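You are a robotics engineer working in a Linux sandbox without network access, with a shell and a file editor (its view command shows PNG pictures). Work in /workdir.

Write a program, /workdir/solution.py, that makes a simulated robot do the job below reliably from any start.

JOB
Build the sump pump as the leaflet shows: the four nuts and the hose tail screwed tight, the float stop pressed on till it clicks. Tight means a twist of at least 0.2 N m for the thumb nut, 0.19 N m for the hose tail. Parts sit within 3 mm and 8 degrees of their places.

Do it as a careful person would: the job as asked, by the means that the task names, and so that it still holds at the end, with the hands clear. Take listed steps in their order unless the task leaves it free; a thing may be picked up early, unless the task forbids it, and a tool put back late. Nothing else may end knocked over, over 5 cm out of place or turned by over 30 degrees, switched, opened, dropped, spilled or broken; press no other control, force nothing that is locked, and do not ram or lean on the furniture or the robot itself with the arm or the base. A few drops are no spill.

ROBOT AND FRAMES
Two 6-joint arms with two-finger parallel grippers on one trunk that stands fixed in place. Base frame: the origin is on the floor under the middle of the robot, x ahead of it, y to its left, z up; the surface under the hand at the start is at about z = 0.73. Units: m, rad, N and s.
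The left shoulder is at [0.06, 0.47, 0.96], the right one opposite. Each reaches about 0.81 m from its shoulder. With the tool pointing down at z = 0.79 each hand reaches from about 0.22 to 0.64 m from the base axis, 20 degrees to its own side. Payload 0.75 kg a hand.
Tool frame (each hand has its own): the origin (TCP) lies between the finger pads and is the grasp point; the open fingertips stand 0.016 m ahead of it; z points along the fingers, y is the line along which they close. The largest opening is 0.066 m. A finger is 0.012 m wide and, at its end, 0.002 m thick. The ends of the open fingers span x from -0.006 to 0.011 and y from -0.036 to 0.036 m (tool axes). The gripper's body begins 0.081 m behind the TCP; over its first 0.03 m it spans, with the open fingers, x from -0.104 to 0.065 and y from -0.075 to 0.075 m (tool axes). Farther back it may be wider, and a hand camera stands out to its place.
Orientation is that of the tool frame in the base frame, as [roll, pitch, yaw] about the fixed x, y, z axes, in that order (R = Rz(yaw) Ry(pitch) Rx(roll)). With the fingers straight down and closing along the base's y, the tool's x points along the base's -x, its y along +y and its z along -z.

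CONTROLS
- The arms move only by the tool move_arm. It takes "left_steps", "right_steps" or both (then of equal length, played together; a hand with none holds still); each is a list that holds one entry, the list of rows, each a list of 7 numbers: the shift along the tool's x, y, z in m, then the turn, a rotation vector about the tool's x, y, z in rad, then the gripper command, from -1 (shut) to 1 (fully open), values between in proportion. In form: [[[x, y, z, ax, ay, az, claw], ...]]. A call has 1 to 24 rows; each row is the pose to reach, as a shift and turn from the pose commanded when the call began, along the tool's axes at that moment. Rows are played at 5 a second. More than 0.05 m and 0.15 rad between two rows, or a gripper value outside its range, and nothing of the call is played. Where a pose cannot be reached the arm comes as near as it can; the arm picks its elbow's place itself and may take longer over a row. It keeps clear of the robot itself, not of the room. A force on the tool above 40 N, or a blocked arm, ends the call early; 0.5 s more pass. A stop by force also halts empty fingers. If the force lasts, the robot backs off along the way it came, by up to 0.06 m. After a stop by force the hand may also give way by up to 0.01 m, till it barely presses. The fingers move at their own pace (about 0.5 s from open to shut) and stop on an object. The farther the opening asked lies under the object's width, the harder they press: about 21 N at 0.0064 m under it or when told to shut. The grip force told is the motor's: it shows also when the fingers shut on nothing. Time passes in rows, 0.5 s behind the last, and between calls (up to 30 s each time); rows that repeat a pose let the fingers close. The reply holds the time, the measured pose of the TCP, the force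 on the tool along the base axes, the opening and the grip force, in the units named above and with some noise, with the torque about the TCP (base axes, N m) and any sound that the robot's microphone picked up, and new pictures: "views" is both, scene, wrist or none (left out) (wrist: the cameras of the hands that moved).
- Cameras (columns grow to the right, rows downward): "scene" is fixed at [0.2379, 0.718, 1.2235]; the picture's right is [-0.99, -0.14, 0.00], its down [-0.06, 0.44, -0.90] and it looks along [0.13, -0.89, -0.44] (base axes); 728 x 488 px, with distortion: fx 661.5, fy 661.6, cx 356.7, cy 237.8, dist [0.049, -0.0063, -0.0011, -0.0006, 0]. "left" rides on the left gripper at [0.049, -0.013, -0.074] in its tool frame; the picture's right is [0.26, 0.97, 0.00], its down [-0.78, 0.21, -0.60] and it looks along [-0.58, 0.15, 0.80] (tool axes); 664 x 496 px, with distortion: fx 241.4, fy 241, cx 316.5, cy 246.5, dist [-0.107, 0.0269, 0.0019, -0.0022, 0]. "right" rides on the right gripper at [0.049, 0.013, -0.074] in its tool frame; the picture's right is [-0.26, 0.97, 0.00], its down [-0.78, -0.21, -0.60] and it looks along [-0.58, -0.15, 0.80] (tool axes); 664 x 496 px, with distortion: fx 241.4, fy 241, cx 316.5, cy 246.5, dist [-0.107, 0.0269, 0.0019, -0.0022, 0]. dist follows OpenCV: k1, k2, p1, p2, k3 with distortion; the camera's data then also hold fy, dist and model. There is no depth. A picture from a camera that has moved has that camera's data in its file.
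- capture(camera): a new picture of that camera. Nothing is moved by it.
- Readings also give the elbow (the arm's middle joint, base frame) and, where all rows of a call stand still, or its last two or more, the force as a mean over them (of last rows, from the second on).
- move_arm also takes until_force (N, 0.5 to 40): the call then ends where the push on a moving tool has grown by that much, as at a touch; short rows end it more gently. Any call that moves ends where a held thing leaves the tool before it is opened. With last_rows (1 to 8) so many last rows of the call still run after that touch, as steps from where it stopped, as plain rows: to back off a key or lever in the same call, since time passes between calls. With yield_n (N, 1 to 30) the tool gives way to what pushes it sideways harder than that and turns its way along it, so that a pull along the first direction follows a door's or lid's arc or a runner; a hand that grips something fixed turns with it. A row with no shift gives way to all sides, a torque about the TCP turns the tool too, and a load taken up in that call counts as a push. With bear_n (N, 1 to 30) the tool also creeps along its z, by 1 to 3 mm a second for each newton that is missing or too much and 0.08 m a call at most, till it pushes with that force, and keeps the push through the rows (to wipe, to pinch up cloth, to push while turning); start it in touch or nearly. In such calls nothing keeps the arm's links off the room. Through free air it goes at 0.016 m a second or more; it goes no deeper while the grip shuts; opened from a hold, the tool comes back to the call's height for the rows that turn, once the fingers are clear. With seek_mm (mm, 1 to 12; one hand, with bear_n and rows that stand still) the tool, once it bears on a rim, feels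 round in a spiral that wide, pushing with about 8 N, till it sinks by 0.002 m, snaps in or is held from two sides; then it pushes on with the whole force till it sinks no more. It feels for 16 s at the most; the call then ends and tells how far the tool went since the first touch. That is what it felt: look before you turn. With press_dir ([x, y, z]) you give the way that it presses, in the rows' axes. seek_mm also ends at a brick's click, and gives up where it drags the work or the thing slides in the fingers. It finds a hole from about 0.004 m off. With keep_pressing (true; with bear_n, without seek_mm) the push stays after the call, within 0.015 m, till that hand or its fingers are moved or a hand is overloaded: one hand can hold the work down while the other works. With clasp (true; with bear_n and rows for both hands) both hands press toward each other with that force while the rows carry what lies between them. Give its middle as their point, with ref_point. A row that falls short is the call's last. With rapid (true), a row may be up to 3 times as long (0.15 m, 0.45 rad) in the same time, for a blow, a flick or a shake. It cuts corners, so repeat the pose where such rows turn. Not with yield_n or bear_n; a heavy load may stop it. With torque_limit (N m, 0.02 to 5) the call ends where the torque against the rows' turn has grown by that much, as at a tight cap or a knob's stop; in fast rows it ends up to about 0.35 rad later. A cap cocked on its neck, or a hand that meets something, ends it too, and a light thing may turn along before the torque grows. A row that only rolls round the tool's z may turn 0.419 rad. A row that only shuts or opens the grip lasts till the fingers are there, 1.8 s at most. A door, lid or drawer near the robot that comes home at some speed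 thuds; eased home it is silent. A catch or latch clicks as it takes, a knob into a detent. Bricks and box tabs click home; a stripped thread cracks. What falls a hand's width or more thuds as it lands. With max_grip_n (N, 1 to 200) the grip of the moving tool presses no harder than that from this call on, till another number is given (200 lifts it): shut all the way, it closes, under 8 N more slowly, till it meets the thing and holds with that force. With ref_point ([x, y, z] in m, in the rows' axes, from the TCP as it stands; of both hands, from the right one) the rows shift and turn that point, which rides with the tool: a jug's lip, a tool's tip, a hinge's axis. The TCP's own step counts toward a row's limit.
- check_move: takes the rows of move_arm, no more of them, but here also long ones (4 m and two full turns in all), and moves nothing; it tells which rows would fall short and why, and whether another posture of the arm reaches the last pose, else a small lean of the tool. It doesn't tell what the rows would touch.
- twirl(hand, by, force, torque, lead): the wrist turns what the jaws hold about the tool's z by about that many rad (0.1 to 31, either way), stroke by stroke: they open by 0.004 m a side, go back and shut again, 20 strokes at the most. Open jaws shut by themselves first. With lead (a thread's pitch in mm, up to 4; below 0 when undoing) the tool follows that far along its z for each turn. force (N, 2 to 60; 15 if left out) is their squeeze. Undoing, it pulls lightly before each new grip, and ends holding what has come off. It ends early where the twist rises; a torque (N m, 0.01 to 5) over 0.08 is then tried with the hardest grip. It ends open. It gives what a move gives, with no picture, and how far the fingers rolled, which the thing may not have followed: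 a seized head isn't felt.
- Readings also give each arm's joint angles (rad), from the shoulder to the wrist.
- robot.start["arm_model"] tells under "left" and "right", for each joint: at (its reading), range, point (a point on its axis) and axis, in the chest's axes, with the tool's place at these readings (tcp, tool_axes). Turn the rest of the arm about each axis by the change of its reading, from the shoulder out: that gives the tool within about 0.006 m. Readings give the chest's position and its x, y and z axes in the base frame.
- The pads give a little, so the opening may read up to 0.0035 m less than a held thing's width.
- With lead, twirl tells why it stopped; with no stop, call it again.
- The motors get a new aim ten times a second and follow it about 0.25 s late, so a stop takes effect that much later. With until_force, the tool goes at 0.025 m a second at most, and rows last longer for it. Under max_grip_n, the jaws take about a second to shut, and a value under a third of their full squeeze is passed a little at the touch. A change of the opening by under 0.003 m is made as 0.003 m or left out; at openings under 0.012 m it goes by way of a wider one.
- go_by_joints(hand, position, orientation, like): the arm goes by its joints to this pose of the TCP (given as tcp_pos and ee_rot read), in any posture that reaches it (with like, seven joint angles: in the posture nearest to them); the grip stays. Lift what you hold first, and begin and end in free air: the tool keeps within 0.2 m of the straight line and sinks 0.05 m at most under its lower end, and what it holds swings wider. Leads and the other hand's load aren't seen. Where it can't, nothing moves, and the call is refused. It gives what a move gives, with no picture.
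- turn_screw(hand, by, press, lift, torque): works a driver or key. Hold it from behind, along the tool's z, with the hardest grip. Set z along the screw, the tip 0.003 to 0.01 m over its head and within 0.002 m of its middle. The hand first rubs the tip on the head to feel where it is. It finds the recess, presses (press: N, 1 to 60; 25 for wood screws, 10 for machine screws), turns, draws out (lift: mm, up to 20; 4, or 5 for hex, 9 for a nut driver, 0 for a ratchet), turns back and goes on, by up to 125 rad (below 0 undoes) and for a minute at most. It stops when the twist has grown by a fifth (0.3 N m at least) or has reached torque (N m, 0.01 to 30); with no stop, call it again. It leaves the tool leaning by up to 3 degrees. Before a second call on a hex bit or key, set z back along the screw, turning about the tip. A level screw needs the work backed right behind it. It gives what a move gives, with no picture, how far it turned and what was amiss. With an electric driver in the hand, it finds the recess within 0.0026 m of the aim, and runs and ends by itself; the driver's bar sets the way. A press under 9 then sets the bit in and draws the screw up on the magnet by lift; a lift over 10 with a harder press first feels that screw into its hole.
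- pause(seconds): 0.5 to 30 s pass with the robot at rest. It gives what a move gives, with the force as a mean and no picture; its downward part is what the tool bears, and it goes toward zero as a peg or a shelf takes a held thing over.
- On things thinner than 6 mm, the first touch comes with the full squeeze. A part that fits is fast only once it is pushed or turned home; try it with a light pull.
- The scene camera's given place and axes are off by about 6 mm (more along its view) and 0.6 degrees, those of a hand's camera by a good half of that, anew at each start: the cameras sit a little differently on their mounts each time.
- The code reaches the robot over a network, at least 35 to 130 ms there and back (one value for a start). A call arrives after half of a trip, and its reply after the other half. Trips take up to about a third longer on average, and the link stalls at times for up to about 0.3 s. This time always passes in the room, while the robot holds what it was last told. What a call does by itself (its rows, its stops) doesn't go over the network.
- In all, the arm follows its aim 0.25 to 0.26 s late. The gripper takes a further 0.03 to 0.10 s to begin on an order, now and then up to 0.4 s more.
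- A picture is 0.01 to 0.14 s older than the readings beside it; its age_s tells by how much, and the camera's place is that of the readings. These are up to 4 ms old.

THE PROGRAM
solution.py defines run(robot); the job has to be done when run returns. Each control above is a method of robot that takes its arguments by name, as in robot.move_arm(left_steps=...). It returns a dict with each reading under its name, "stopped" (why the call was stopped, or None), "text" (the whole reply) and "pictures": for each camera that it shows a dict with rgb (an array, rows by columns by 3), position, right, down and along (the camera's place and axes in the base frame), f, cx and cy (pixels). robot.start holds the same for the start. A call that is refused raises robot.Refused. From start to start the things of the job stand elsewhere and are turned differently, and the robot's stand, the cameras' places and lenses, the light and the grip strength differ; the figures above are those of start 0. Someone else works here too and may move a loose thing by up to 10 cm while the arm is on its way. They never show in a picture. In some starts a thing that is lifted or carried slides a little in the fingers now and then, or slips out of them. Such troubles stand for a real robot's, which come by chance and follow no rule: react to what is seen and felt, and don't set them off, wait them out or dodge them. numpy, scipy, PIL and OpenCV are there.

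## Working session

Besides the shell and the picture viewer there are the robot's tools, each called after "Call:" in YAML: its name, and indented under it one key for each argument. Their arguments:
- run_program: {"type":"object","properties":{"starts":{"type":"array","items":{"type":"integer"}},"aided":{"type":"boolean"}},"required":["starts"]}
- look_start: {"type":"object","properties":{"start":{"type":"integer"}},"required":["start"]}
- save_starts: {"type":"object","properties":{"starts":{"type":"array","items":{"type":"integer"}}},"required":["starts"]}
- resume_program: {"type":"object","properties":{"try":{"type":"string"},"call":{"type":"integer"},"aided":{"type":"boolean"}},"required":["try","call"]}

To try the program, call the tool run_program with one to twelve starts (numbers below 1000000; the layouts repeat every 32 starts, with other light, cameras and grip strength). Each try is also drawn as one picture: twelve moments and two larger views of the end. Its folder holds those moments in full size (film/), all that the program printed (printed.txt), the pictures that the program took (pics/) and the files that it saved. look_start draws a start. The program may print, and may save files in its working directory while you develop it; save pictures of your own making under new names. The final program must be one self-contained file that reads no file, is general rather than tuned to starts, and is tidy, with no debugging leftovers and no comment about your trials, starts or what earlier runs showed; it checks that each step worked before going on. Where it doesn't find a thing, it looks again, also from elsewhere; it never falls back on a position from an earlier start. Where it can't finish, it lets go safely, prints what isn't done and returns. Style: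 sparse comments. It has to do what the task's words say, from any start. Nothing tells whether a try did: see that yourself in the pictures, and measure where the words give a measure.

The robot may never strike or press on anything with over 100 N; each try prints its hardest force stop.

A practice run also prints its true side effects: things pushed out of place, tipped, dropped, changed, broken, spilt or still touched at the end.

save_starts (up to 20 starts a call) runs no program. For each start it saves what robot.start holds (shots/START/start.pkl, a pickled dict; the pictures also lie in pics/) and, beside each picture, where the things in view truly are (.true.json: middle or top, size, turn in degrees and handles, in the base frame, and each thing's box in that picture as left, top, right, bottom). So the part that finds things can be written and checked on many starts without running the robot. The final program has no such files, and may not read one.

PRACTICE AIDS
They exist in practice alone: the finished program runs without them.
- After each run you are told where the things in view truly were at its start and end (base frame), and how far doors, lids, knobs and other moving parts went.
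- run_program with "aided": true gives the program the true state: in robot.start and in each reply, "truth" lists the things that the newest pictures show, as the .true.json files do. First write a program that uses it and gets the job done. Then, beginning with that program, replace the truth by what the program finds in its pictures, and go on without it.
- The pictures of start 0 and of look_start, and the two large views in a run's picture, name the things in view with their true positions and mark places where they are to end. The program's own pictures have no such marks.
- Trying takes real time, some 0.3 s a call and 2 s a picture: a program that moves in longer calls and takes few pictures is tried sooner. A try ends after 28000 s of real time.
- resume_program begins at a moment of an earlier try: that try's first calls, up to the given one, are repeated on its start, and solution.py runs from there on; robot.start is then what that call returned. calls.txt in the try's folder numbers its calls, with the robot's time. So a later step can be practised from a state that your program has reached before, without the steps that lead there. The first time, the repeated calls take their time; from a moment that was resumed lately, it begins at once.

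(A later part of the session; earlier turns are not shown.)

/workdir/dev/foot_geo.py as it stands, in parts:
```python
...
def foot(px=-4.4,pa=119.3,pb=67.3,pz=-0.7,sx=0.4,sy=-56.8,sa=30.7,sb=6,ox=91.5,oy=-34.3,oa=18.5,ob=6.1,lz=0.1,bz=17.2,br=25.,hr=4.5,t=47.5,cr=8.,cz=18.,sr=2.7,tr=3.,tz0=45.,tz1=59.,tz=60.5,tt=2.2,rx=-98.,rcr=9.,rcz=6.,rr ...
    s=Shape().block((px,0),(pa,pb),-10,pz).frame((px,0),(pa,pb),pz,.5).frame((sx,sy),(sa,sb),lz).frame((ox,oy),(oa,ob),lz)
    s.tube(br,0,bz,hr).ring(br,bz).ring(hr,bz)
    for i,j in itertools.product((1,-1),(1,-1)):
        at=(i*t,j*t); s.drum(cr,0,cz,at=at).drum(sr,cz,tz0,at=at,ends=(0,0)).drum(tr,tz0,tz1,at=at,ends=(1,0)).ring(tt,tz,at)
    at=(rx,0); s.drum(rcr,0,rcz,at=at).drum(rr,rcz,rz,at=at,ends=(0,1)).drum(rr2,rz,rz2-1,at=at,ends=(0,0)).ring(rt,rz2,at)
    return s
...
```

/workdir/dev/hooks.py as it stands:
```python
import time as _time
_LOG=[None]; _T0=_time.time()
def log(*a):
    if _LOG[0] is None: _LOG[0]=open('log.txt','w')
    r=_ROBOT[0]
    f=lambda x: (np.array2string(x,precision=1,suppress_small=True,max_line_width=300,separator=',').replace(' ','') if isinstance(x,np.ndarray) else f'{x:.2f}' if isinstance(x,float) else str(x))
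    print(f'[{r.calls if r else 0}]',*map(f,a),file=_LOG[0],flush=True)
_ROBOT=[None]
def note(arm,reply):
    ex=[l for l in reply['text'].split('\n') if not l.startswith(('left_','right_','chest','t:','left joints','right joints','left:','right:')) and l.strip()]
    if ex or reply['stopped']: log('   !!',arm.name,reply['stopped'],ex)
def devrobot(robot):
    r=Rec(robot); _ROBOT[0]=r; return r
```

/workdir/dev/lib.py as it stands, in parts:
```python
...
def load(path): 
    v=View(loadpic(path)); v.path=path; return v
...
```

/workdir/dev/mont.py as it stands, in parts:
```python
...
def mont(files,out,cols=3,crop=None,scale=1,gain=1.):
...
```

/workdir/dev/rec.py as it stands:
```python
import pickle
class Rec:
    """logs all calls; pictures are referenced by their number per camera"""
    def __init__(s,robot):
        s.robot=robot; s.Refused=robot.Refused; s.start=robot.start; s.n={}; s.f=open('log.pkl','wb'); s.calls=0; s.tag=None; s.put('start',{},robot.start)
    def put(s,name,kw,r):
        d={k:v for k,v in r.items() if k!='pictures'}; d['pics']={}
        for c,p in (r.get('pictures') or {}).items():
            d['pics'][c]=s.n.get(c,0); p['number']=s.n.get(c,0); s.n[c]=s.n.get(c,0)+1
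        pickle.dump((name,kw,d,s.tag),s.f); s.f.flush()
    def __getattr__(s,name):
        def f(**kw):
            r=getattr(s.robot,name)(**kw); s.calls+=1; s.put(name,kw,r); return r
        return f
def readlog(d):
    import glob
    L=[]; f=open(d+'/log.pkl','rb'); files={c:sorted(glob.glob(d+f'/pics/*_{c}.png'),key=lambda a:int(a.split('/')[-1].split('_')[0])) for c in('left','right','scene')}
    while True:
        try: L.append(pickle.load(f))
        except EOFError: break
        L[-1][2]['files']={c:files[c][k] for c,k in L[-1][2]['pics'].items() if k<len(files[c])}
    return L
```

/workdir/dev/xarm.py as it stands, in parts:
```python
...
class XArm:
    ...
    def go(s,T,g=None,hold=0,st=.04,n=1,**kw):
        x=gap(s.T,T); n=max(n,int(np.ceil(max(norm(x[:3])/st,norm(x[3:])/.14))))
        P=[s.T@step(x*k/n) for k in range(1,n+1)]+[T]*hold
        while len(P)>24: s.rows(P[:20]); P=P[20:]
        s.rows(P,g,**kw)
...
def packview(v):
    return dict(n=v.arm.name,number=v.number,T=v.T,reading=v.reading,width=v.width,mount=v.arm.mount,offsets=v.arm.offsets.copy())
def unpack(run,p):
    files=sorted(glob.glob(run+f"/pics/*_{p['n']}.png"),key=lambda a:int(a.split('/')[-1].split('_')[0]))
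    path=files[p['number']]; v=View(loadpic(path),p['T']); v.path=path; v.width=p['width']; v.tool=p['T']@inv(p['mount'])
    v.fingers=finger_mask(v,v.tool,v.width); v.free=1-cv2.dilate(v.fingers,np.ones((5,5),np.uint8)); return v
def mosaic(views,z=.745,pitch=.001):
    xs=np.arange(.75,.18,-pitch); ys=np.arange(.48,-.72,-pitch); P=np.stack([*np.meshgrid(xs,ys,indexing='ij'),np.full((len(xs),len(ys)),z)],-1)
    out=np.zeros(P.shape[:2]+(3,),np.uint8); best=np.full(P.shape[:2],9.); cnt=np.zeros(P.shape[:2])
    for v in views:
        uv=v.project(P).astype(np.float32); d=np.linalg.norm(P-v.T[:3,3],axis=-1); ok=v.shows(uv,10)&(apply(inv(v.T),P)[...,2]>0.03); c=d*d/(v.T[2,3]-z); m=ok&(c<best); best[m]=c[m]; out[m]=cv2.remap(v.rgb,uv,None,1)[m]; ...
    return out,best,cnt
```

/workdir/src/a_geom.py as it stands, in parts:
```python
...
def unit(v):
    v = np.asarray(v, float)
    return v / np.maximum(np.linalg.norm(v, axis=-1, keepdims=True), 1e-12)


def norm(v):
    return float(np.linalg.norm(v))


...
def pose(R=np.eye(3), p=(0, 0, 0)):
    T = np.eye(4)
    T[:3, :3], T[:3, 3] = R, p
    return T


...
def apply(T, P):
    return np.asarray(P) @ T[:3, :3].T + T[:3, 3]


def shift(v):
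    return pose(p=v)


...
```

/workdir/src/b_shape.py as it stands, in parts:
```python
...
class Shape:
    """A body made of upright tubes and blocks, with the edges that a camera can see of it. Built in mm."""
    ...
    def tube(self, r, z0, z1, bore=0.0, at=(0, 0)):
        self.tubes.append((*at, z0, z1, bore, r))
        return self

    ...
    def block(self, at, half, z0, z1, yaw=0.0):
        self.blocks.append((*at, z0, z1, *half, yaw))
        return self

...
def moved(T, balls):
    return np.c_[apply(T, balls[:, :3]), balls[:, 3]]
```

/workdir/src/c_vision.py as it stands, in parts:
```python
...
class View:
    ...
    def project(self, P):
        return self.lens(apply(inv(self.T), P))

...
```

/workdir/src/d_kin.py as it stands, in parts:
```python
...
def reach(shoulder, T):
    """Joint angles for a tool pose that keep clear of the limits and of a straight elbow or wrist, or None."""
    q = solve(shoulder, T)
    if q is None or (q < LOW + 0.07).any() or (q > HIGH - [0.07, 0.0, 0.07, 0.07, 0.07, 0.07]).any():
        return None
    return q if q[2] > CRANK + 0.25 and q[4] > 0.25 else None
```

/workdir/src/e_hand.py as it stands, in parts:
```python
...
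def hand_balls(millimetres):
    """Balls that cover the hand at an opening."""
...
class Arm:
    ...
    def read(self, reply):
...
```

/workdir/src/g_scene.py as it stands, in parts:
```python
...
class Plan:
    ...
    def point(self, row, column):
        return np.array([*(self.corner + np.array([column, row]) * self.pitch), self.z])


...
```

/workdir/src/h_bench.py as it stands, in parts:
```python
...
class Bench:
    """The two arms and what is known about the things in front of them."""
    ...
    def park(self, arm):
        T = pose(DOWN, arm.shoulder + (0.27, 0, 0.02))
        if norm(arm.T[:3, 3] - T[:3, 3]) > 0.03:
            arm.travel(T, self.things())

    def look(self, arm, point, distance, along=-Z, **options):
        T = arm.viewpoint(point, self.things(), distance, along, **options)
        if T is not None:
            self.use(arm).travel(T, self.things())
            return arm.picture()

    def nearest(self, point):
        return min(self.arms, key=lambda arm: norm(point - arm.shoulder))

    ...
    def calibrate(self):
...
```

```bash
cd /workdir; export OMP_NUM_THREADS=1 OPENBLAS_NUM_THREADS=1; cat > /tmp/a.py <<'E'
exec(open('/workdir/dev/xarm.py').read())
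run='runs/014_start0'; D=pickle.load(open(run+'/data.pkl','rb'))
for t in D['things']: print(t['name'],t['centre'],t['size'],t['yaw'],t['tilt'],t['foot_top_z'])
S=[unpack(run,p) for p in D['survey']]
m,_,_=mosaic(S); Image.fromarray(m).save('/tmp/m.png')
E
python3 /tmp/a.py
```

```text
pump foot [0.427, -0.157, 0.794] [0.24, 0.136, 0.105] -89.0 0 [0.742, 0.847]
inlet screen [0.55, -0.043, 0.75] [0.058, 0.058, 0.017] -95.0 0 [0.742, 0.759]
ceramic shaft [0.571, -0.1, 0.779] [0.008, 0.008, 0.074] -89.0 0 [0.742, 0.816]
thrust bush [0.319, -0.136, 0.746] [0.017, 0.017, 0.009] 70.0 0 [0.742, 0.751]
pump casing [0.581, 0.185, 0.764] [0.162, 0.112, 0.044] 168.0 0 [0.742, 0.786]
impeller [0.536, -0.171, 0.764] [0.044, 0.044, 0.044] 13.0 0 [0.742, 0.786]
casing seal [0.569, -0.31, 0.754] [0.059, 0.059, 0.005] -89.0 0 [0.752, 0.757]
pump motor [0.543, -0.533, 0.781] [0.116, 0.116, 0.078] 164.0 0 [0.742, 0.82]
stud washer [0.425, 0.01, 0.751] [0.018, 0.018, 0.002] -89.0 0 [0.75, 0.752]
stud washer [0.425, 0.062, 0.751] [0.018, 0.018, 0.002] -89.0 0 [0.75, 0.752]
stud washer [0.37, 0.01, 0.751] [0.018, 0.018, 0.002] -89.0 0 [0.75, 0.752]
stud washer [0.37, 0.062, 0.751] [0.018, 0.018, 0.002] -89.0 0 [0.75, 0.752]
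check valve [0.316, 0.163, 0.759] [0.019, 0.019, 0.034] 38.0 0 [0.742, 0.776]
switch float [0.415, -0.515, 0.76] [0.042, 0.042, 0.036] -21.0 0 [0.742, 0.778]
thumb nut [0.336, -0.453, 0.749] [0.026, 0.026, 0.014] -96.0 0 [0.742, 0.756]
thumb nut [0.392, -0.398, 0.749] [0.026, 0.026, 0.014] 144.0 0 [0.742, 0.756]
```

View /tmp/m.png

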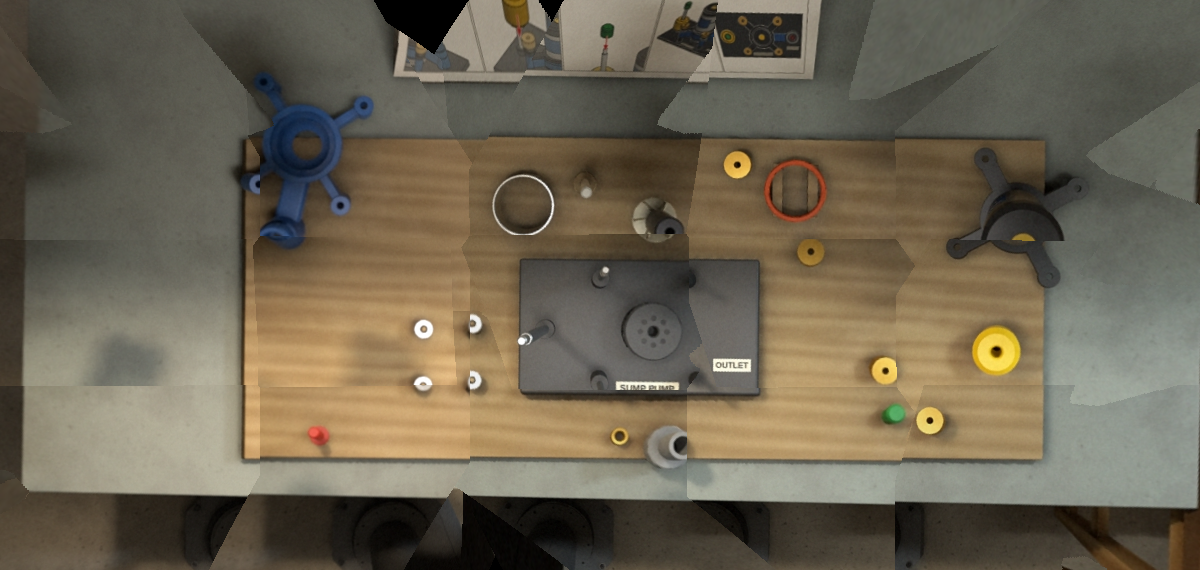

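View /workdir/start0/pics/000_scene.png

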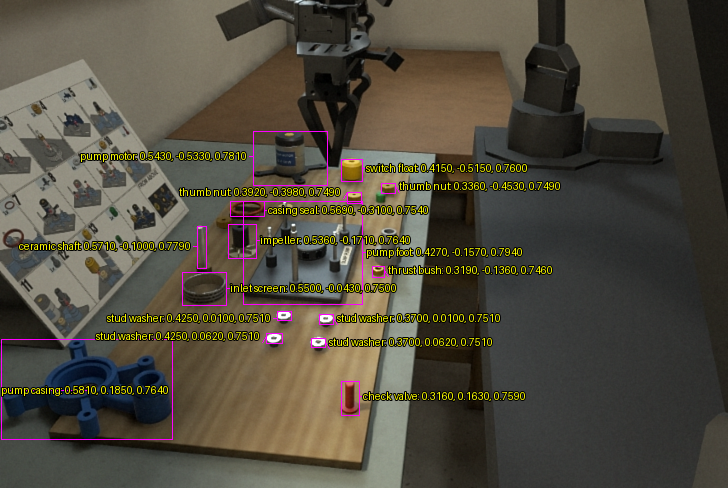

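```bash
cd /workdir; cat > solution.py <<'E'
exec(open('/workdir/dev/xarm.py').read())
def run(robot):
    robot=devrobot(robot); b=Bench(robot)
    things=pickle.load(open('/workdir/runs/014_start0/data.pkl','rb'))['things']
    things+=[dict(name='hose tail',centre=[.303,-.187,.766],size=[.044,.044,.048],foot_top_z=[.742,.79]),dict(name='stop',centre=[.336,-.413,.75],size=[.016]*3,foot_top_z=[.742,.76])]
    b.calibrate(); C=[]; tall=[]
    for t in things:
        r=min(max(t['size'][:2])/2*1e3,130); tall.append((Shape().tube(r+3,0,t['foot_top_z'][1]*1e3+3),shift([*t['centre'][:2],0])))
    tall[0]=(FOOT,b.foot)
    b.unknown=[(Shape().block((450,0),(400,900),0,745),np.eye(4)),b.unknown[1]]+tall
    seen=set()
    for t in sorted(things,key=lambda t:t['centre'][1]):
        if t['name'] in seen: continue
        seen.add(t['name'])
        p=np.array(t['centre']); arm=b.nearest(p); out=unit((p-arm.shoulder)*(1,1,0))
        if t['name']=='pump foot': p=b.foot[:3,3]+[0,0,.02]
        for az,el in ((0,0),(0,.6),(0,1.5),(1.2,.9),(-1.2,.9)):
            along=unit(rot(Z*az)@out*el-Z)
            for d in (.09,.11,.13,.15,.18,.22):
                v=b.look(arm,p,d+(.03 if max(t['size'])>.1 else 0),along,margin=.015)
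                if v: C.append((t,v)); log(t['name'],az,el,d); break
    pickle.dump(dict(things=things,foot=b.foot,close=[(t,packview(v)) for t,v in C]),open('data.pkl','wb'))
E
```

```text
(no output)
```

Call:
run_program:
  starts: [0]

```text
start 0: the program crashed; ended at 234 s after 96 calls; force stops 0; side effects: none; picture: runs/015_start0/film.png
truly, at the start (base frame, m): pump foot middle [0.427, -0.157, 0.794], turned -89.0 degrees; inlet screen middle [0.55, -0.043, 0.75], turned -95.0 degrees; ceramic shaft middle [0.571, -0.1, 0.779], turned -89.0 degrees; thrust bush middle [0.319, -0.136, 0.746], turned 70.0 degrees; pump casing middle [0.581, 0.185, 0.764], turned 168.0 degrees; impeller middle [0.536, -0.171, 0.764], turned 13.0 degrees; casing seal middle [0.569, -0.31, 0.754], turned -89.0 degrees; pump motor middle [0.543, -0.533, 0.781], turned 164.0 degrees; stud washer middle [0.425, 0.01, 0.751], turned -89.0 degrees; stud washer middle [0.425, 0.062, 0.751], turned -89.0 degrees; stud washer middle [0.37, 0.01, 0.751], turned -89.0 degrees; stud washer middle [0.37, 0.062, 0.751], turned -89.0 degrees; check valve middle [0.316, 0.163, 0.759], turned 38.0 degrees; switch float middle [0.415, -0.515, 0.76], turned -21.0 degrees; thumb nut middle [0.336, -0.453, 0.749], turned -96.0 degrees; thumb nut middle [0.392, -0.398, 0.749], turned 144.0 degrees
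truly, at the end (base frame, m): pump foot middle [0.427, -0.157, 0.794], turned -89.0 degrees; inlet screen middle [0.55, -0.043, 0.75], turned -95.0 degrees; ceramic shaft middle [0.571, -0.1, 0.779], turned -89.0 degrees; thrust bush middle [0.319, -0.136, 0.746], turned 70.0 degrees; pump casing middle [0.581, 0.185, 0.764], turned 168.0 degrees; impeller middle [0.536, -0.171, 0.764], turned 13.0 degrees; casing seal middle [0.569, -0.31, 0.754], turned -89.0 degrees; pump motor middle [0.543, -0.533, 0.781], turned 164.0 degrees; stud washer middle [0.425, 0.01, 0.751], turned -89.0 degrees; stud washer middle [0.425, 0.062, 0.751], turned -89.0 degrees; stud washer middle [0.37, 0.01, 0.751], turned -89.0 degrees; stud washer middle [0.37, 0.062, 0.751], turned -89.0 degrees; check valve middle [0.316, 0.163, 0.759], turned 38.0 degrees; switch float middle [0.415, -0.515, 0.76], turned -21.0 degrees; thumb nut middle [0.392, -0.398, 0.749], turned 144.0 degrees; thumb nut middle [0.504, -0.325, 0.749], turned 25.0 degrees
Traceback (most recent call last):
  File "solution.py", line 20, in run
    v=b.look(arm,p,d+(.03 if max(t['size'])>.1 else 0),along,margin=.015)
  File "/workdir/src/h_bench.py", line 36, in look
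    self.use(arm).travel(T, self.things())
    ~~~~~~~~~~~~~~~~~~~~^^^^^^^^^^^^^^^^^^
  File "/workdir/src/e_hand.py", line 202, in travel
    raise Trouble(f'the {self.name} arm was stopped on its way')
<run_path>.Trouble: the right arm was stopped on its way
```

```bash
cd /workdir; tail -8 runs/015_start0/log.txt; tail -3 runs/015_start0/calls.txt | cut -c1-600; export OMP_NUM_THREADS=1; cat > /tmp/a.py <<'E'
exec(open('/workdir/dev/xarm.py').read())
L=readlog('runs/015_start0')
for n,kw,d,_ in L[-3:]:
    print(n,d['text'][:900]); 
    if n=='move_arm': print(np.array(kw['right_steps'][0]))
E
python3 /tmp/a.py
```

```text
[79] casing seal 0 1.50 0.11
[81] casing seal 1.20 0.90 0.09
[84] casing seal -1.20 0.90 0.11
[87] hose tail 0 0 0.13
[90] hose tail 0 0.60 0.13
[93] hose tail 0 1.50 0.13
[95] hose tail 1.20 0.90 0.13
[96]    !! right None ["right hand out of reach, approached as far as the arm can: row 23 (row 23: the arm would meet the robot's body; short by 0.024 m and 0.0 rad)"]
94 228.7 s move_arm
95 228.7 s capture
96 234.3 s move_arm
move_arm t: 228.7
left_tcp_pos: [0.3229, 0.4731, 0.9852]
left_ee_rot: [-3.116, 0.002, -3.115]
left_wrist_force: [0.3, 0.5, -0.4]
left_moment: [-0.03, -0.01, -0.01]
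left_grip_width: 0.0661
left_grip_force: 0.1
left_joint angles: [-0.031, -0.283, 0.0, 2.122, 0.028, 1.302, -0.014]
left_elbow: [0.0339, 0.469, 1.2649]
right_tcp_pos: [0.3165, -0.182, 0.8099]
right_ee_rot: [3.03, 0.492, -1.178]
right_wrist_force: [0.1, 0.0, 1.2]
right_moment: [-0.04, 0.04, 0.06]
right_grip_width: 0.0661
right_grip_force: 0.0
right_joint angles: [0.592, 0.424, 0.0, 1.991, 0.681, 0.871, -1.887]
right_elbow: [0.2069, -0.371, 1.209]
right joints allow a turn about the tool's z of: [4.887, -1.047]
chest position: [-0.0, -0.0, 0.9601]
chest axes: [[1.0, 0.0, 0.0], [0.0, 1.0, 0.0], [0.0, 0.0, 1.0]]
[[-0.    0.01 -0.01  0.    0.   -0.01  1.  ]
 [-0.01  0.03 -0.02  0.01 -0.01 -0.01  1.  ]
 [-0.02  0.04 -0.03 -0.02  0.01 -0.08  1.  ]
 [-0.01  0.05 -0.01 -0.07  0.07 -0.2   1.  ]
 [-0.01  0.06 -0.01 -0.12  0.12 -0.32  1.  ]
 [-0.01  0.07 -0.   -0.16  0.17 -0.45  1.  ]
 [-0.01  0.08  0.   -0.2   0.22 -0.57  1.  ]
 [-0.    0.09  0.   -0.24  0.28 -0.69  1.  ]
 [-0.    0.09  0.01 -0.27  0.33 -0.82  1.  ]
 [ 0.    0.09  0.01 -0.3   0.38 -0.94  1.  ]
 [ 0.    0.09  0.01 -0.32  0.44 -1.06  1.  ]
 [ 0.    0.09  0.01 -0.34  0.49 -1.18  1.  ]
 [-0.    0.09  0.01 -0.35  0.55 -1.31  1.  ]
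 [-0.01  0.08  0.01 -0.36  0.61 -1.43  1.  ]
 [-0.01  0.08  0.01 -0.36  0.68 -1.55  1.  ]
 [-0.02  0.07  0.01 -0.35  0.74 -1.66  1.  ]
 [-0.02  0.06  0.02 -0.34  0.77 -1.72  1.  ]
 [-0.02  0.05  0.03 -0.34  0.78 -1.71  1.  ]
 [-0.02  0.05  0.03 -0.34  0.78 -1.71  1.  ]]
capture taken
move_arm t: 234.3
left_tcp_pos: [0.3229, 0.4731, 0.9852]
left_ee_rot: [-3.116, 0.002, -3.115]
left_wrist_force: [0.8, 0.5, -0.7]
left_moment: [0.03, 0.01, 0.02]
left_grip_width: 0.0661
left_grip_force: 0.0
left_joint angles: [-0.031, -0.283, 0.0, 2.122, 0.028, 1.302, -0.014]
left_elbow: [0.0339, 0.469, 1.2649]
right_tcp_pos: [0.2838, -0.1176, 0.8268]
right_ee_rot: [-2.428, -0.318, -1.679]
right_wrist_force: [0.3, 0.0, 0.3]
right_moment: [-0.02, -0.01, 0.02]
right_grip_width: 0.0661
right_grip_force: 0.0
right_joint angles: [1.335, 0.567, 0.0, 1.782, -0.833, 1.164, 0.246]
right_elbow: [0.1089, -0.2643, 1.181]
right hand out of reach, approached as far as the arm can: row 23 (row 23: the arm would meet the robot's body; short by 0.024 m and 0.0 rad)
right joints allow a turn about the tool's z of: [2.793, -0.349]
chest position: [-0.0, -0.0, 0.9601]
chest axes: [[1.0, 0.0, 0.0], [0.0, 1.0, 0.0], [0
[[-0.01 -0.   -0.02  0.02 -0.   -0.01  1.  ]
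 [-0.01 -0.   -0.03  0.02 -0.01 -0.01  1.  ]
 [-0.02 -0.   -0.05  0.02 -0.   -0.    1.  ]
 [-0.03  0.01 -0.05 -0.    0.03  0.01  1.  ]
 [-0.02  0.02 -0.03 -0.06  0.12  0.05  1.  ]
 [-0.02  0.02 -0.03 -0.09  0.2   0.08  1.  ]
 [-0.02  0.03 -0.02 -0.1   0.28  0.11  1.  ]
 [-0.02  0.03 -0.02 -0.1   0.37  0.14  1.  ]
 [-0.02  0.04 -0.01 -0.09  0.46  0.16  1.  ]
 [-0.02  0.04 -0.01 -0.06  0.54  0.19  1.  ]
 [-0.02  0.04 -0.01 -0.02  0.63  0.21  1.  ]
 [-0.02  0.04 -0.01  0.03  0.7   0.23  1.  ]
 [-0.02  0.04 -0.01  0.1   0.78  0.24  1.  ]
 [-0.03  0.03 -0.01  0.17  0.84  0.25  1.  ]
 [-0.03  0.03 -0.01  0.26  0.89  0.26  1.  ]
 [-0.04  0.02 -0.01  0.36  0.93  0.27  1.  ]
 [-0.05  0.02 -0.01  0.47  0.95  0.28  1.  ]
 [-0.06  0.02 -0.02  0.58  0.96  0.28  1.  ]
 [-0.07  0.01 -0.02  0.7   0.96  0.28  1.  ]
 [-0.09  0.01 -0.02  0.82  0.94  0.27  1.  ]
 [-0.08  0.01  0.    0.81  0.93  0.26  1.  ]
 [-0.07  0.    0.02  0.8   0.93  0.26  1.  ]
 [-0.06  0.    0.04  0.8   0.93  0.26  1.  ]
 [-0.05  0.    0.05  0.79  0.93  0.26  1.  ]]
```

```bash
cd /workdir; cp solution.py dev/collect2.py; cat > solution.py <<'E'
exec(open('/workdir/dev/xarm.py').read())
def run(robot):
    b=Bench(robot); rng=np.random.default_rng(0); out=[]
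    for arm in b.arms: b.park(arm)
    arm=b.arms[0]; arm.go(pose(DOWN,(.4,-.2,.95)))
    while len(out)<700:
        p=rng.uniform((.18,-.7,.75),(.42,.25,1.0)); a=rng.uniform(-np.pi,np.pi); t=rng.uniform(0,1.2)
        R=rot(t*np.array([np.cos(a),np.sin(a),0]))@rot(Z*rng.uniform(-np.pi,np.pi))@DOWN; T=pose(R,p)
        q=reach(arm.shoulder,T)
        if q is None or apply(T,(0,0,-.2))[0]>.33: continue
        try: r=robot.check_move(right_steps=[[[*gap(arm.command,T).tolist(),1]]]); out.append((T,q,r['text']))
        except robot.Refused as e: out.append((T,q,'REF '+str(e)))
    pickle.dump(out,open('data.pkl','wb'))
E
```

```text
(no output)
```

Call:
run_program:
  starts: [0]

```text
start 0: the program ran to its end; ended at 57 s after 705 calls; force stops 0; side effects: none; picture: runs/016_start0/film.png
truly, at the start (base frame, m): pump foot middle [0.427, -0.157, 0.794], turned -89.0 degrees; inlet screen middle [0.55, -0.043, 0.75], turned -95.0 degrees; ceramic shaft middle [0.571, -0.1, 0.779], turned -89.0 degrees; thrust bush middle [0.319, -0.136, 0.746], turned 70.0 degrees; pump casing middle [0.581, 0.185, 0.764], turned 168.0 degrees; impeller middle [0.536, -0.171, 0.764], turned 13.0 degrees; casing seal middle [0.569, -0.31, 0.754], turned -89.0 degrees; pump motor middle [0.543, -0.533, 0.781], turned 164.0 degrees; stud washer middle [0.425, 0.01, 0.751], turned -89.0 degrees; stud washer middle [0.425, 0.062, 0.751], turned -89.0 degrees; stud washer middle [0.37, 0.01, 0.751], turned -89.0 degrees; stud washer middle [0.37, 0.062, 0.751], turned -89.0 degrees; check valve middle [0.316, 0.163, 0.759], turned 38.0 degrees; switch float middle [0.415, -0.515, 0.76], turned -21.0 degrees; thumb nut middle [0.336, -0.453, 0.749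], turned -96.0 degrees; thumb nut middle [0.392, -0.398, 0.749], turned 144.0 degrees
truly, at the end (base frame, m): pump foot middle [0.427, -0.157, 0.794], turned -89.0 degrees; inlet screen middle [0.55, -0.043, 0.75], turned -95.0 degrees; thrust bush middle [0.319, -0.136, 0.746], turned 70.0 degrees; pump casing middle [0.581, 0.185, 0.764], turned 168.0 degrees; impeller middle [0.536, -0.171, 0.764], turned 13.0 degrees; casing seal middle [0.569, -0.31, 0.754], turned -89.0 degrees; pump motor middle [0.543, -0.533, 0.781], turned 164.0 degrees; stud washer middle [0.425, 0.01, 0.751], turned -89.0 degrees; stud washer middle [0.425, 0.062, 0.751], turned -89.0 degrees; stud washer middle [0.37, 0.01, 0.751], turned -89.0 degrees; stud washer middle [0.37, 0.062, 0.751], turned -89.0 degrees; check valve middle [0.316, 0.163, 0.759], turned 38.0 degrees; switch float middle [0.415, -0.515, 0.76], turned -21.0 degrees; thumb nut middle [0.336, -0.453, 0.749], turned -96.0 degrees; thumb nut middle [0.392, -0.398, 0.749], turned 144.0 degrees; thumb nut middle [0.504, -0.325, 0.749], turned 25.0 degrees
```

```bash
cd /workdir; export OMP_NUM_THREADS=1; cat > /tmp/a.py <<'E'
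exec(open('/workdir/dev/xarm.py').read())
import collections,re
O=pickle.load(open('runs/016_start0/data.pkl','rb'))
print(collections.Counter(re.sub(r'[-\d.]+','#',t)[:160] for _,_,t in O).most_common(12))
bad=np.array(['body' in t for _,_,t in O]); print(bad.mean())
W=np.array([apply(T,(0,0,-.2)) for T,_,_ in O]); G=np.array([apply(T,(0,0,-.1)) for T,_,_ in O]); P=np.array([T[:3,3] for T,_,_ in O])
im=Image.new('RGB',(1200,700),'white'); d=ImageDraw.Draw(im)
for w,g,b in zip(W,G,bad):
    c='red' if b else 'green'
    x,y=100+(.35-w[1])*900,20+(.36-w[0])*900; d.ellipse([x-2,y-2,x+2,y+2],fill=c)
    x,y=100+(w[0])*900,690-(w[2]-.8)*700; d.ellipse([x-2,y-2,x+2,y+2],fill=c)
    x,y=600+(g[0])*900,690-(g[2]-.75)*700; d.ellipse([x-2,y-2,x+2,y+2],fill=c)
im.save('/tmp/m.png')
E
python3 /tmp/a.py
```

```text
[('every row is in reach', 492), ('right hand would fall short: row # (row #: joint # at its end (# is at the shoulder); short by # m and # rad; another posture of the arm reaches the last pose)', 86), ("right hand would fall short: row # (row #: the arm would meet the robot's body; short by # m and # rad; no clear posture reaches the last pose from here)", 52), ("right hand would fall short: row # (row #: the arm would meet the robot's body; short by # m and # rad; no clear posture reaches the last pose from here; it doe", 41), ('right hand would fall short: row # (row #: joint # at its end (# is at the shoulder); short by # m and # rad; no clear posture reaches the last pose from here; ', 10), ("right hand would fall short: row # (row #: the arm can't take that pose from this posture; short by # m and # rad; another posture of the arm reaches the last p", 9), ('right hand would fall short: row # (row #: joint # at its end (# is at the shoulder); short by # m and # rad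; no clear posture reaches the last pose from here)', 8), ("right hand would fall short: row # (row #: the arm would meet the robot's body; short by # m and # rad; another posture of the arm reaches the last pose)", 2)]
0.1357142857142857
```

View /tmp/m.png

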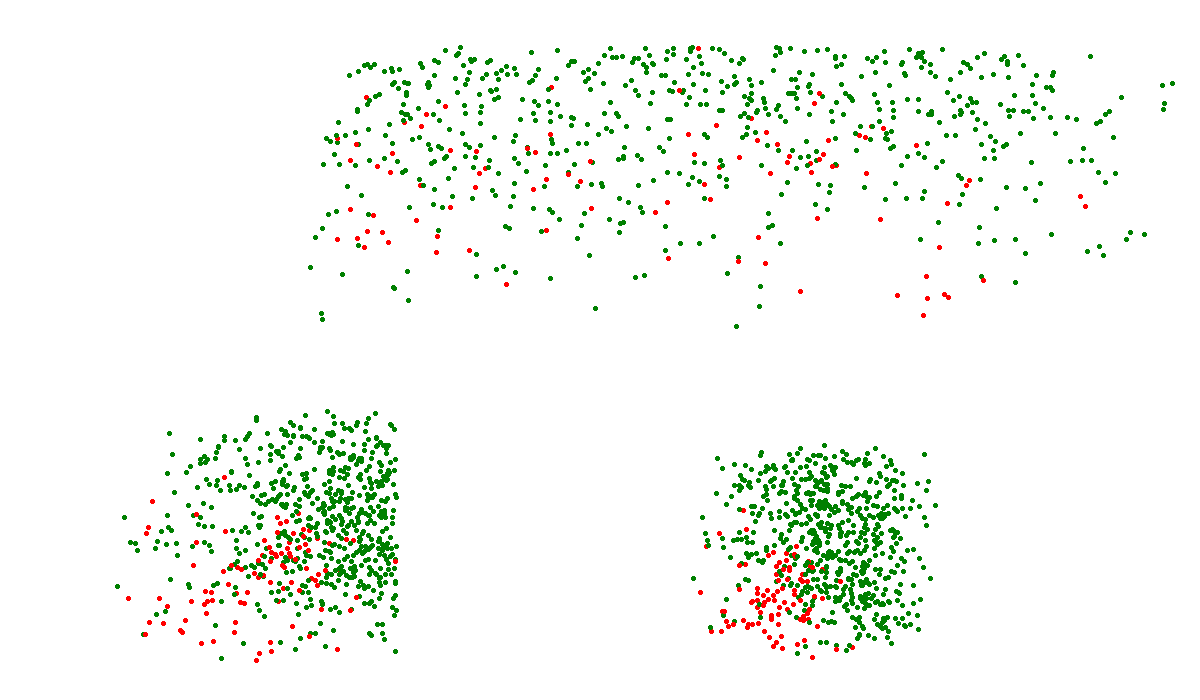

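```bash
cd /workdir; export OMP_NUM_THREADS=1; cat > /tmp/a.py <<'E'
exec(open('/workdir/dev/xarm.py').read())
O=[o for o in pickle.load(open('runs/016_start0/data.pkl','rb')) if 'body' in o[2] or 'every' in o[2]]
bad=np.array(['body' in t for _,_,t in O]); B=np.array([moved(T,hand_balls(66)) for T,_,_ in O])
res=[]
for xa in np.arange(.12,.26,.01):
  for za in np.arange(.8,.92,.01):
    d=np.stack([B[...,0]-xa,B[...,2]-za],-1); c=(np.linalg.norm(np.maximum(d,0),axis=-1)+np.minimum(d.max(-1),0)-B[...,3]).min(1)
    c2=(np.linalg.norm(np.maximum(np.stack([np.hypot(B[...,0]-.06,B[...,1]+.47)-.08,B[...,2]-1.0],-1),0),axis=-1)-B[...,3]).min(1)
    c=np.minimum(c,c2)
    for m in (0,.01,.02,.03): res.append((((c<m)!=bad).sum(),(bad&(c>=m)).sum(),xa,za,m,c))
res.sort(key=lambda r:r[0])
for r in res[:8]: print(r[:5])
r=res[0]
for (T,q,t),c,b in zip(O,r[5],bad):
    if b and c>r[4]: print(round(c,3),T[:3,3],T[:3,2],q,t[80:150])
E
python3 /tmp/a.py
```

```text
(np.int64(22), np.int64(8), np.float64(0.18000000000000005), np.float64(0.8300000000000001), 0)
(np.int64(23), np.int64(14), np.float64(0.17000000000000004), np.float64(0.8300000000000001), 0)
(np.int64(23), np.int64(15), np.float64(0.18000000000000005), np.float64(0.8200000000000001), 0)
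(np.int64(25), np.int64(9), np.float64(0.17000000000000004), np.float64(0.8400000000000001), 0)
(np.int64(27), np.int64(9), np.float64(0.16000000000000003), np.float64(0.8300000000000001), 0.01)
(np.int64(27), np.int64(7), np.float64(0.17000000000000004), np.float64(0.8500000000000001), 0)
(np.int64(27), np.int64(20), np.float64(0.18000000000000005), np.float64(0.81), 0)
(np.int64(27), np.int64(5), np.float64(0.18000000000000005), np.float64(0.8400000000000001), 0)
0.01 [ 0.22 -0.51  0.86] [-0.02  0.23 -0.97] [-0.5  -0.29  2.65  0.25  0.93 -2.42] short by 0.008 m and 0.035 rad; no clear posture reaches the last pose
0.007 [ 0.23 -0.37  0.79] [-0.2   0.39 -0.9 ] [0.12 0.13 2.63 0.72 0.67 2.38] short by 0.012 m and 0.122 rad; no clear posture reaches the last pose
0.003 [0.19 0.01 0.84] [-0.41 -0.24 -0.88] [1.18 0.93 0.9  0.3  1.71 0.02] short by 0.013 m and 0.052 rad; no clear posture reaches the last pose
0.001 [ 0.23 -0.47  0.84] [ 0.17 -0.16 -0.97] [ 0.21 -0.38  2.79 -0.33  0.62 -1.52] short by 0.003 m and 0.017 rad; no clear posture reaches the last pose
0.004 [0.19 0.02 0.85] [-0.04 -0.09 -1.  ] [ 1.31  0.74  1.16  0.02  1.34 -1.36] short by 0.008 m and 0.07 rad; no clear posture reaches the last pose 
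0.003 [ 0.24 -0.43  0.81] [ 0.09 -0.11 -0.99] [ 0.39 -0.11  2.73 -0.3   0.49  1.78] short by 0.01 m and 0.035 rad; no clear posture reaches the last pose 
0.007 [ 0.25 -0.49  0.82] [ 0.23 -0.37 -0.9 ] [ 0.38 -0.12  2.82 -0.94  0.57 -0.11] short by 0.02 m and 0.07 rad; no clear posture reaches the last pose f
0.001 [ 0.2  -0.33  0.83] [-0.62 -0.09 -0.78] [0.52 0.29 2.26 0.25 1.24 1.19] short by 0.006 m and 0.017 rad; no clear posture reaches the last pose
```

```bash
cd /workdir; sed -e "s|b.unknown=\[(Shape().block((450,0),(400,900),0,745),np.eye(4)),b.unknown\[1\]\]+tall|b.unknown=[(Shape().block((450,0),(400,900),0,745).block((0,0),(190,900),0,835).tube(90,0,1000,at=(60,470)).tube(90,0,1000,at=(60,-470)),np.eye(4)),b.unknown[1]]+tall|" -e "s|                v=b.look(arm,p,d+(.03 if max(t\['size'\])>.1 else 0),along,margin=.015)|                try: v=b.look(arm,p,d+(.03 if max(t['size'])>.1 else 0),along,margin=.015)\n                except Trouble as e: log(e); v=None|" dev/collect2.py > solution.py; cp solution.py dev/collect2.py; tail -12 solution.py
```

```text
    for t in sorted(things,key=lambda t:t['centre'][1]):
        if t['name'] in seen: continue
        seen.add(t['name'])
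        p=np.array(t['centre']); arm=b.nearest(p); out=unit((p-arm.shoulder)*(1,1,0))
        if t['name']=='pump foot': p=b.foot[:3,3]+[0,0,.02]
        for az,el in ((0,0),(0,.6),(0,1.5),(1.2,.9),(-1.2,.9)):
            along=unit(rot(Z*az)@out*el-Z)
            for d in (.09,.11,.13,.15,.18,.22):
                try: v=b.look(arm,p,d+(.03 if max(t['size'])>.1 else 0),along,margin=.015)
                except Trouble as e: log(e); v=None
                if v: C.append((t,v)); log(t['name'],az,el,d); break
    pickle.dump(dict(things=things,foot=b.foot,close=[(t,packview(v)) for t,v in C]),open('data.pkl','wb'))
```

Call:
run_program:
  starts: [0]

```text
start 0: the program ran to its end; ended at 492 s after 199 calls; force stops 0; side effects: none; picture: runs/017_start0/film.png
truly, at the start (base frame, m): pump foot middle [0.427, -0.157, 0.794], turned -89.0 degrees; inlet screen middle [0.55, -0.043, 0.75], turned -95.0 degrees; ceramic shaft middle [0.571, -0.1, 0.779], turned -89.0 degrees; thrust bush middle [0.319, -0.136, 0.746], turned 70.0 degrees; pump casing middle [0.581, 0.185, 0.764], turned 168.0 degrees; impeller middle [0.536, -0.171, 0.764], turned 13.0 degrees; casing seal middle [0.569, -0.31, 0.754], turned -89.0 degrees; pump motor middle [0.543, -0.533, 0.781], turned 164.0 degrees; stud washer middle [0.425, 0.01, 0.751], turned -89.0 degrees; stud washer middle [0.425, 0.062, 0.751], turned -89.0 degrees; stud washer middle [0.37, 0.01, 0.751], turned -89.0 degrees; stud washer middle [0.37, 0.062, 0.751], turned -89.0 degrees; check valve middle [0.316, 0.163, 0.759], turned 38.0 degrees; switch float middle [0.415, -0.515, 0.76], turned -21.0 degrees; thumb nut middle [0.336, -0.453, 0.749], turned -96.0 degrees; thumb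 nut middle [0.392, -0.398, 0.749], turned 144.0 degrees
truly, at the end (base frame, m): pump foot middle [0.427, -0.157, 0.794], turned -89.0 degrees; inlet screen middle [0.55, -0.043, 0.75], turned -95.0 degrees; ceramic shaft middle [0.571, -0.1, 0.779], turned -89.0 degrees; thrust bush middle [0.319, -0.136, 0.746], turned 70.0 degrees; pump casing middle [0.581, 0.185, 0.764], turned 168.0 degrees; impeller middle [0.536, -0.171, 0.764], turned 13.0 degrees; casing seal middle [0.569, -0.31, 0.754], turned -89.0 degrees; pump motor middle [0.543, -0.533, 0.781], turned 164.0 degrees; stud washer middle [0.425, 0.01, 0.751], turned -89.0 degrees; stud washer middle [0.425, 0.062, 0.751], turned -89.0 degrees; stud washer middle [0.37, 0.01, 0.751], turned -89.0 degrees; stud washer middle [0.37, 0.062, 0.751], turned -89.0 degrees; check valve middle [0.316, 0.163, 0.759], turned 38.0 degrees; switch float middle [0.415, -0.515, 0.76], turned -21.0 degrees; thumb nut middle [0.336, -0.453, 0.749], turned -96.0 degrees; thumb nut middle [0.392, -0.398, 0.749], turned 144.0 degrees
```

```bash
cd /workdir; export OMP_NUM_THREADS=1; cat > dev/closeups.py <<'E'
exec(open('/workdir/dev/xarm.py').read())
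def closeups(run='runs/017_start0'):
    D=pickle.load(open(run+'/data.pkl','rb')); C={}
    for t,p in D['close']: C.setdefault(t['name'],[]).append((t,unpack(run,p)))
    return C,D
def crop(v,p,r,size=230,gain=1.4):
    uv=v.project(np.array(p)); h=int(r/norm(np.array(p)-v.T[:3,3])*241*1.25)+2; u,w=np.round(uv).astype(int)
    im=Image.fromarray(v.rgb).crop((u-h,w-h,u+h,w+h)).resize((size,size),Image.BICUBIC).point(lambda a:255*(a/255)**(1/gain)); return np.array(im)
E
cat > /tmp/a.py <<'E'
exec(open('/workdir/dev/closeups.py').read())
C,D=closeups(); print({k:len(v) for k,v in C.items()})
ims=[]
for n in ('thumb nut','hose tail','stop','check valve'):
    for k in range(5):
        t,v=C[n][min(k,len(C[n])-1)]; ims.append(crop(v,t['centre'],max(t['size'])*.6+.008))
mont(ims,'/tmp/m.png',5)
ims=[]
for n in ('impeller','thrust bush','switch float','stud washer','ceramic shaft'):
    for k in range(5):
        t,v=C[n][min(k,len(C[n])-1)]; ims.append(crop(v,t['centre'],max(t['size'])*.6+.008,200))
mont(ims,'/tmp/m2.png',5)
E
python3 /tmp/a.py
```

```text
{'pump motor': 5, 'switch float': 5, 'thumb nut': 4, 'stop': 4, 'casing seal': 5, 'hose tail': 5, 'impeller': 5, 'pump foot': 5, 'thrust bush': 5, 'ceramic shaft': 5, 'inlet screen': 5, 'stud washer': 5, 'check valve': 5, 'pump casing': 5}
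```

View /tmp/m.png

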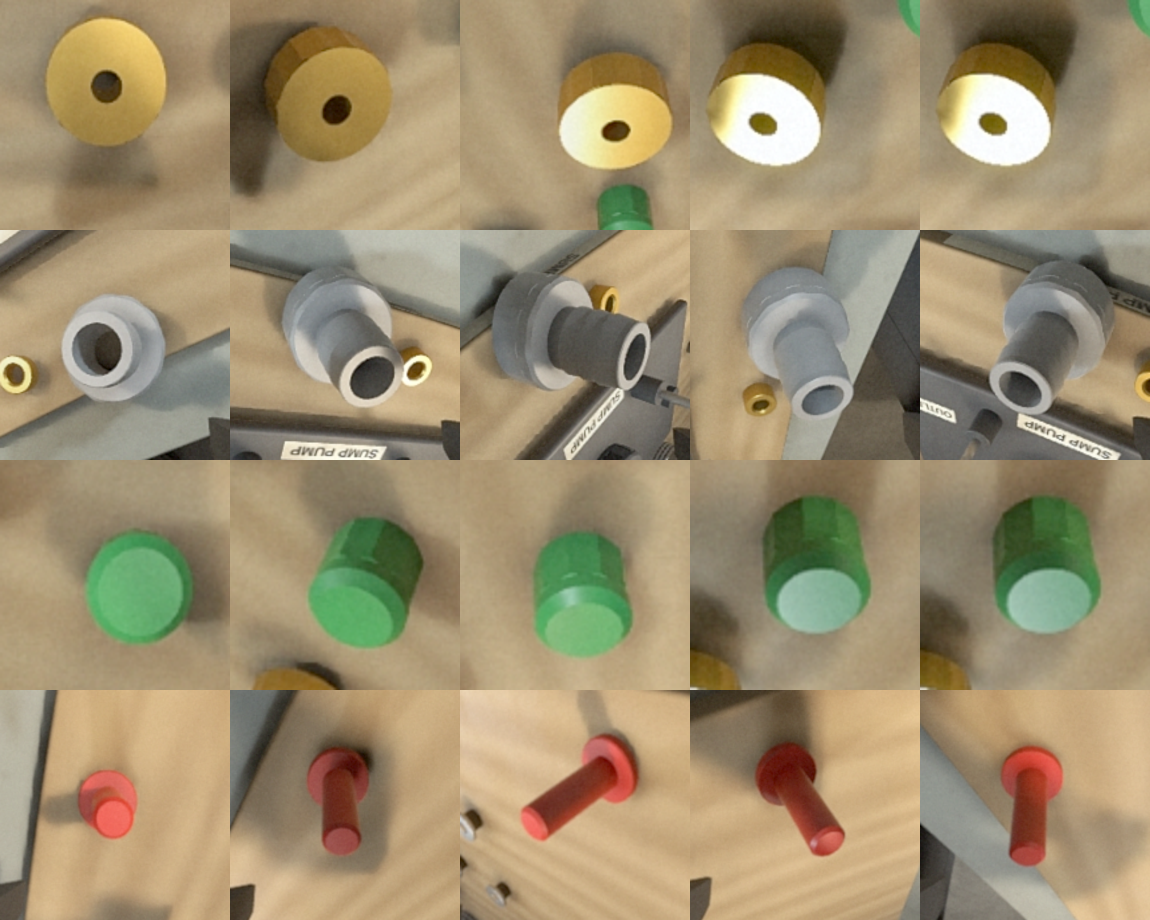

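View /tmp/m2.png

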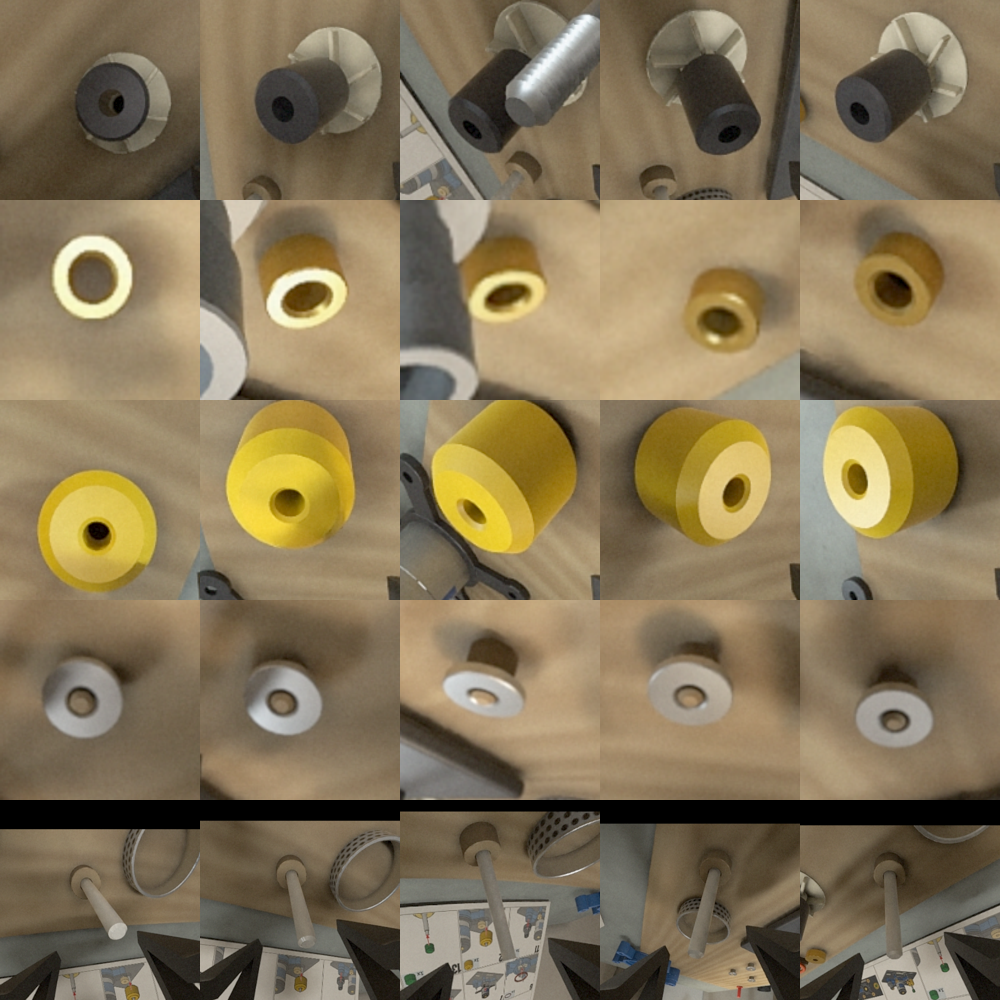

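```bash
cd /workdir; export OMP_NUM_THREADS=1; cat > /tmp/a.py <<'E'
exec(open('/workdir/dev/closeups.py').read())
C,D=closeups()
ims=[]
for n in ('pump casing','pump motor'):
    for k in (0,2,3,4):
        t,v=C[n][k]; ims.append(crop(v,t['centre'],.075,380,1.7))
mont(ims,'/tmp/m.png',4)
E
python3 /tmp/a.py
```

```text
(no output)
```

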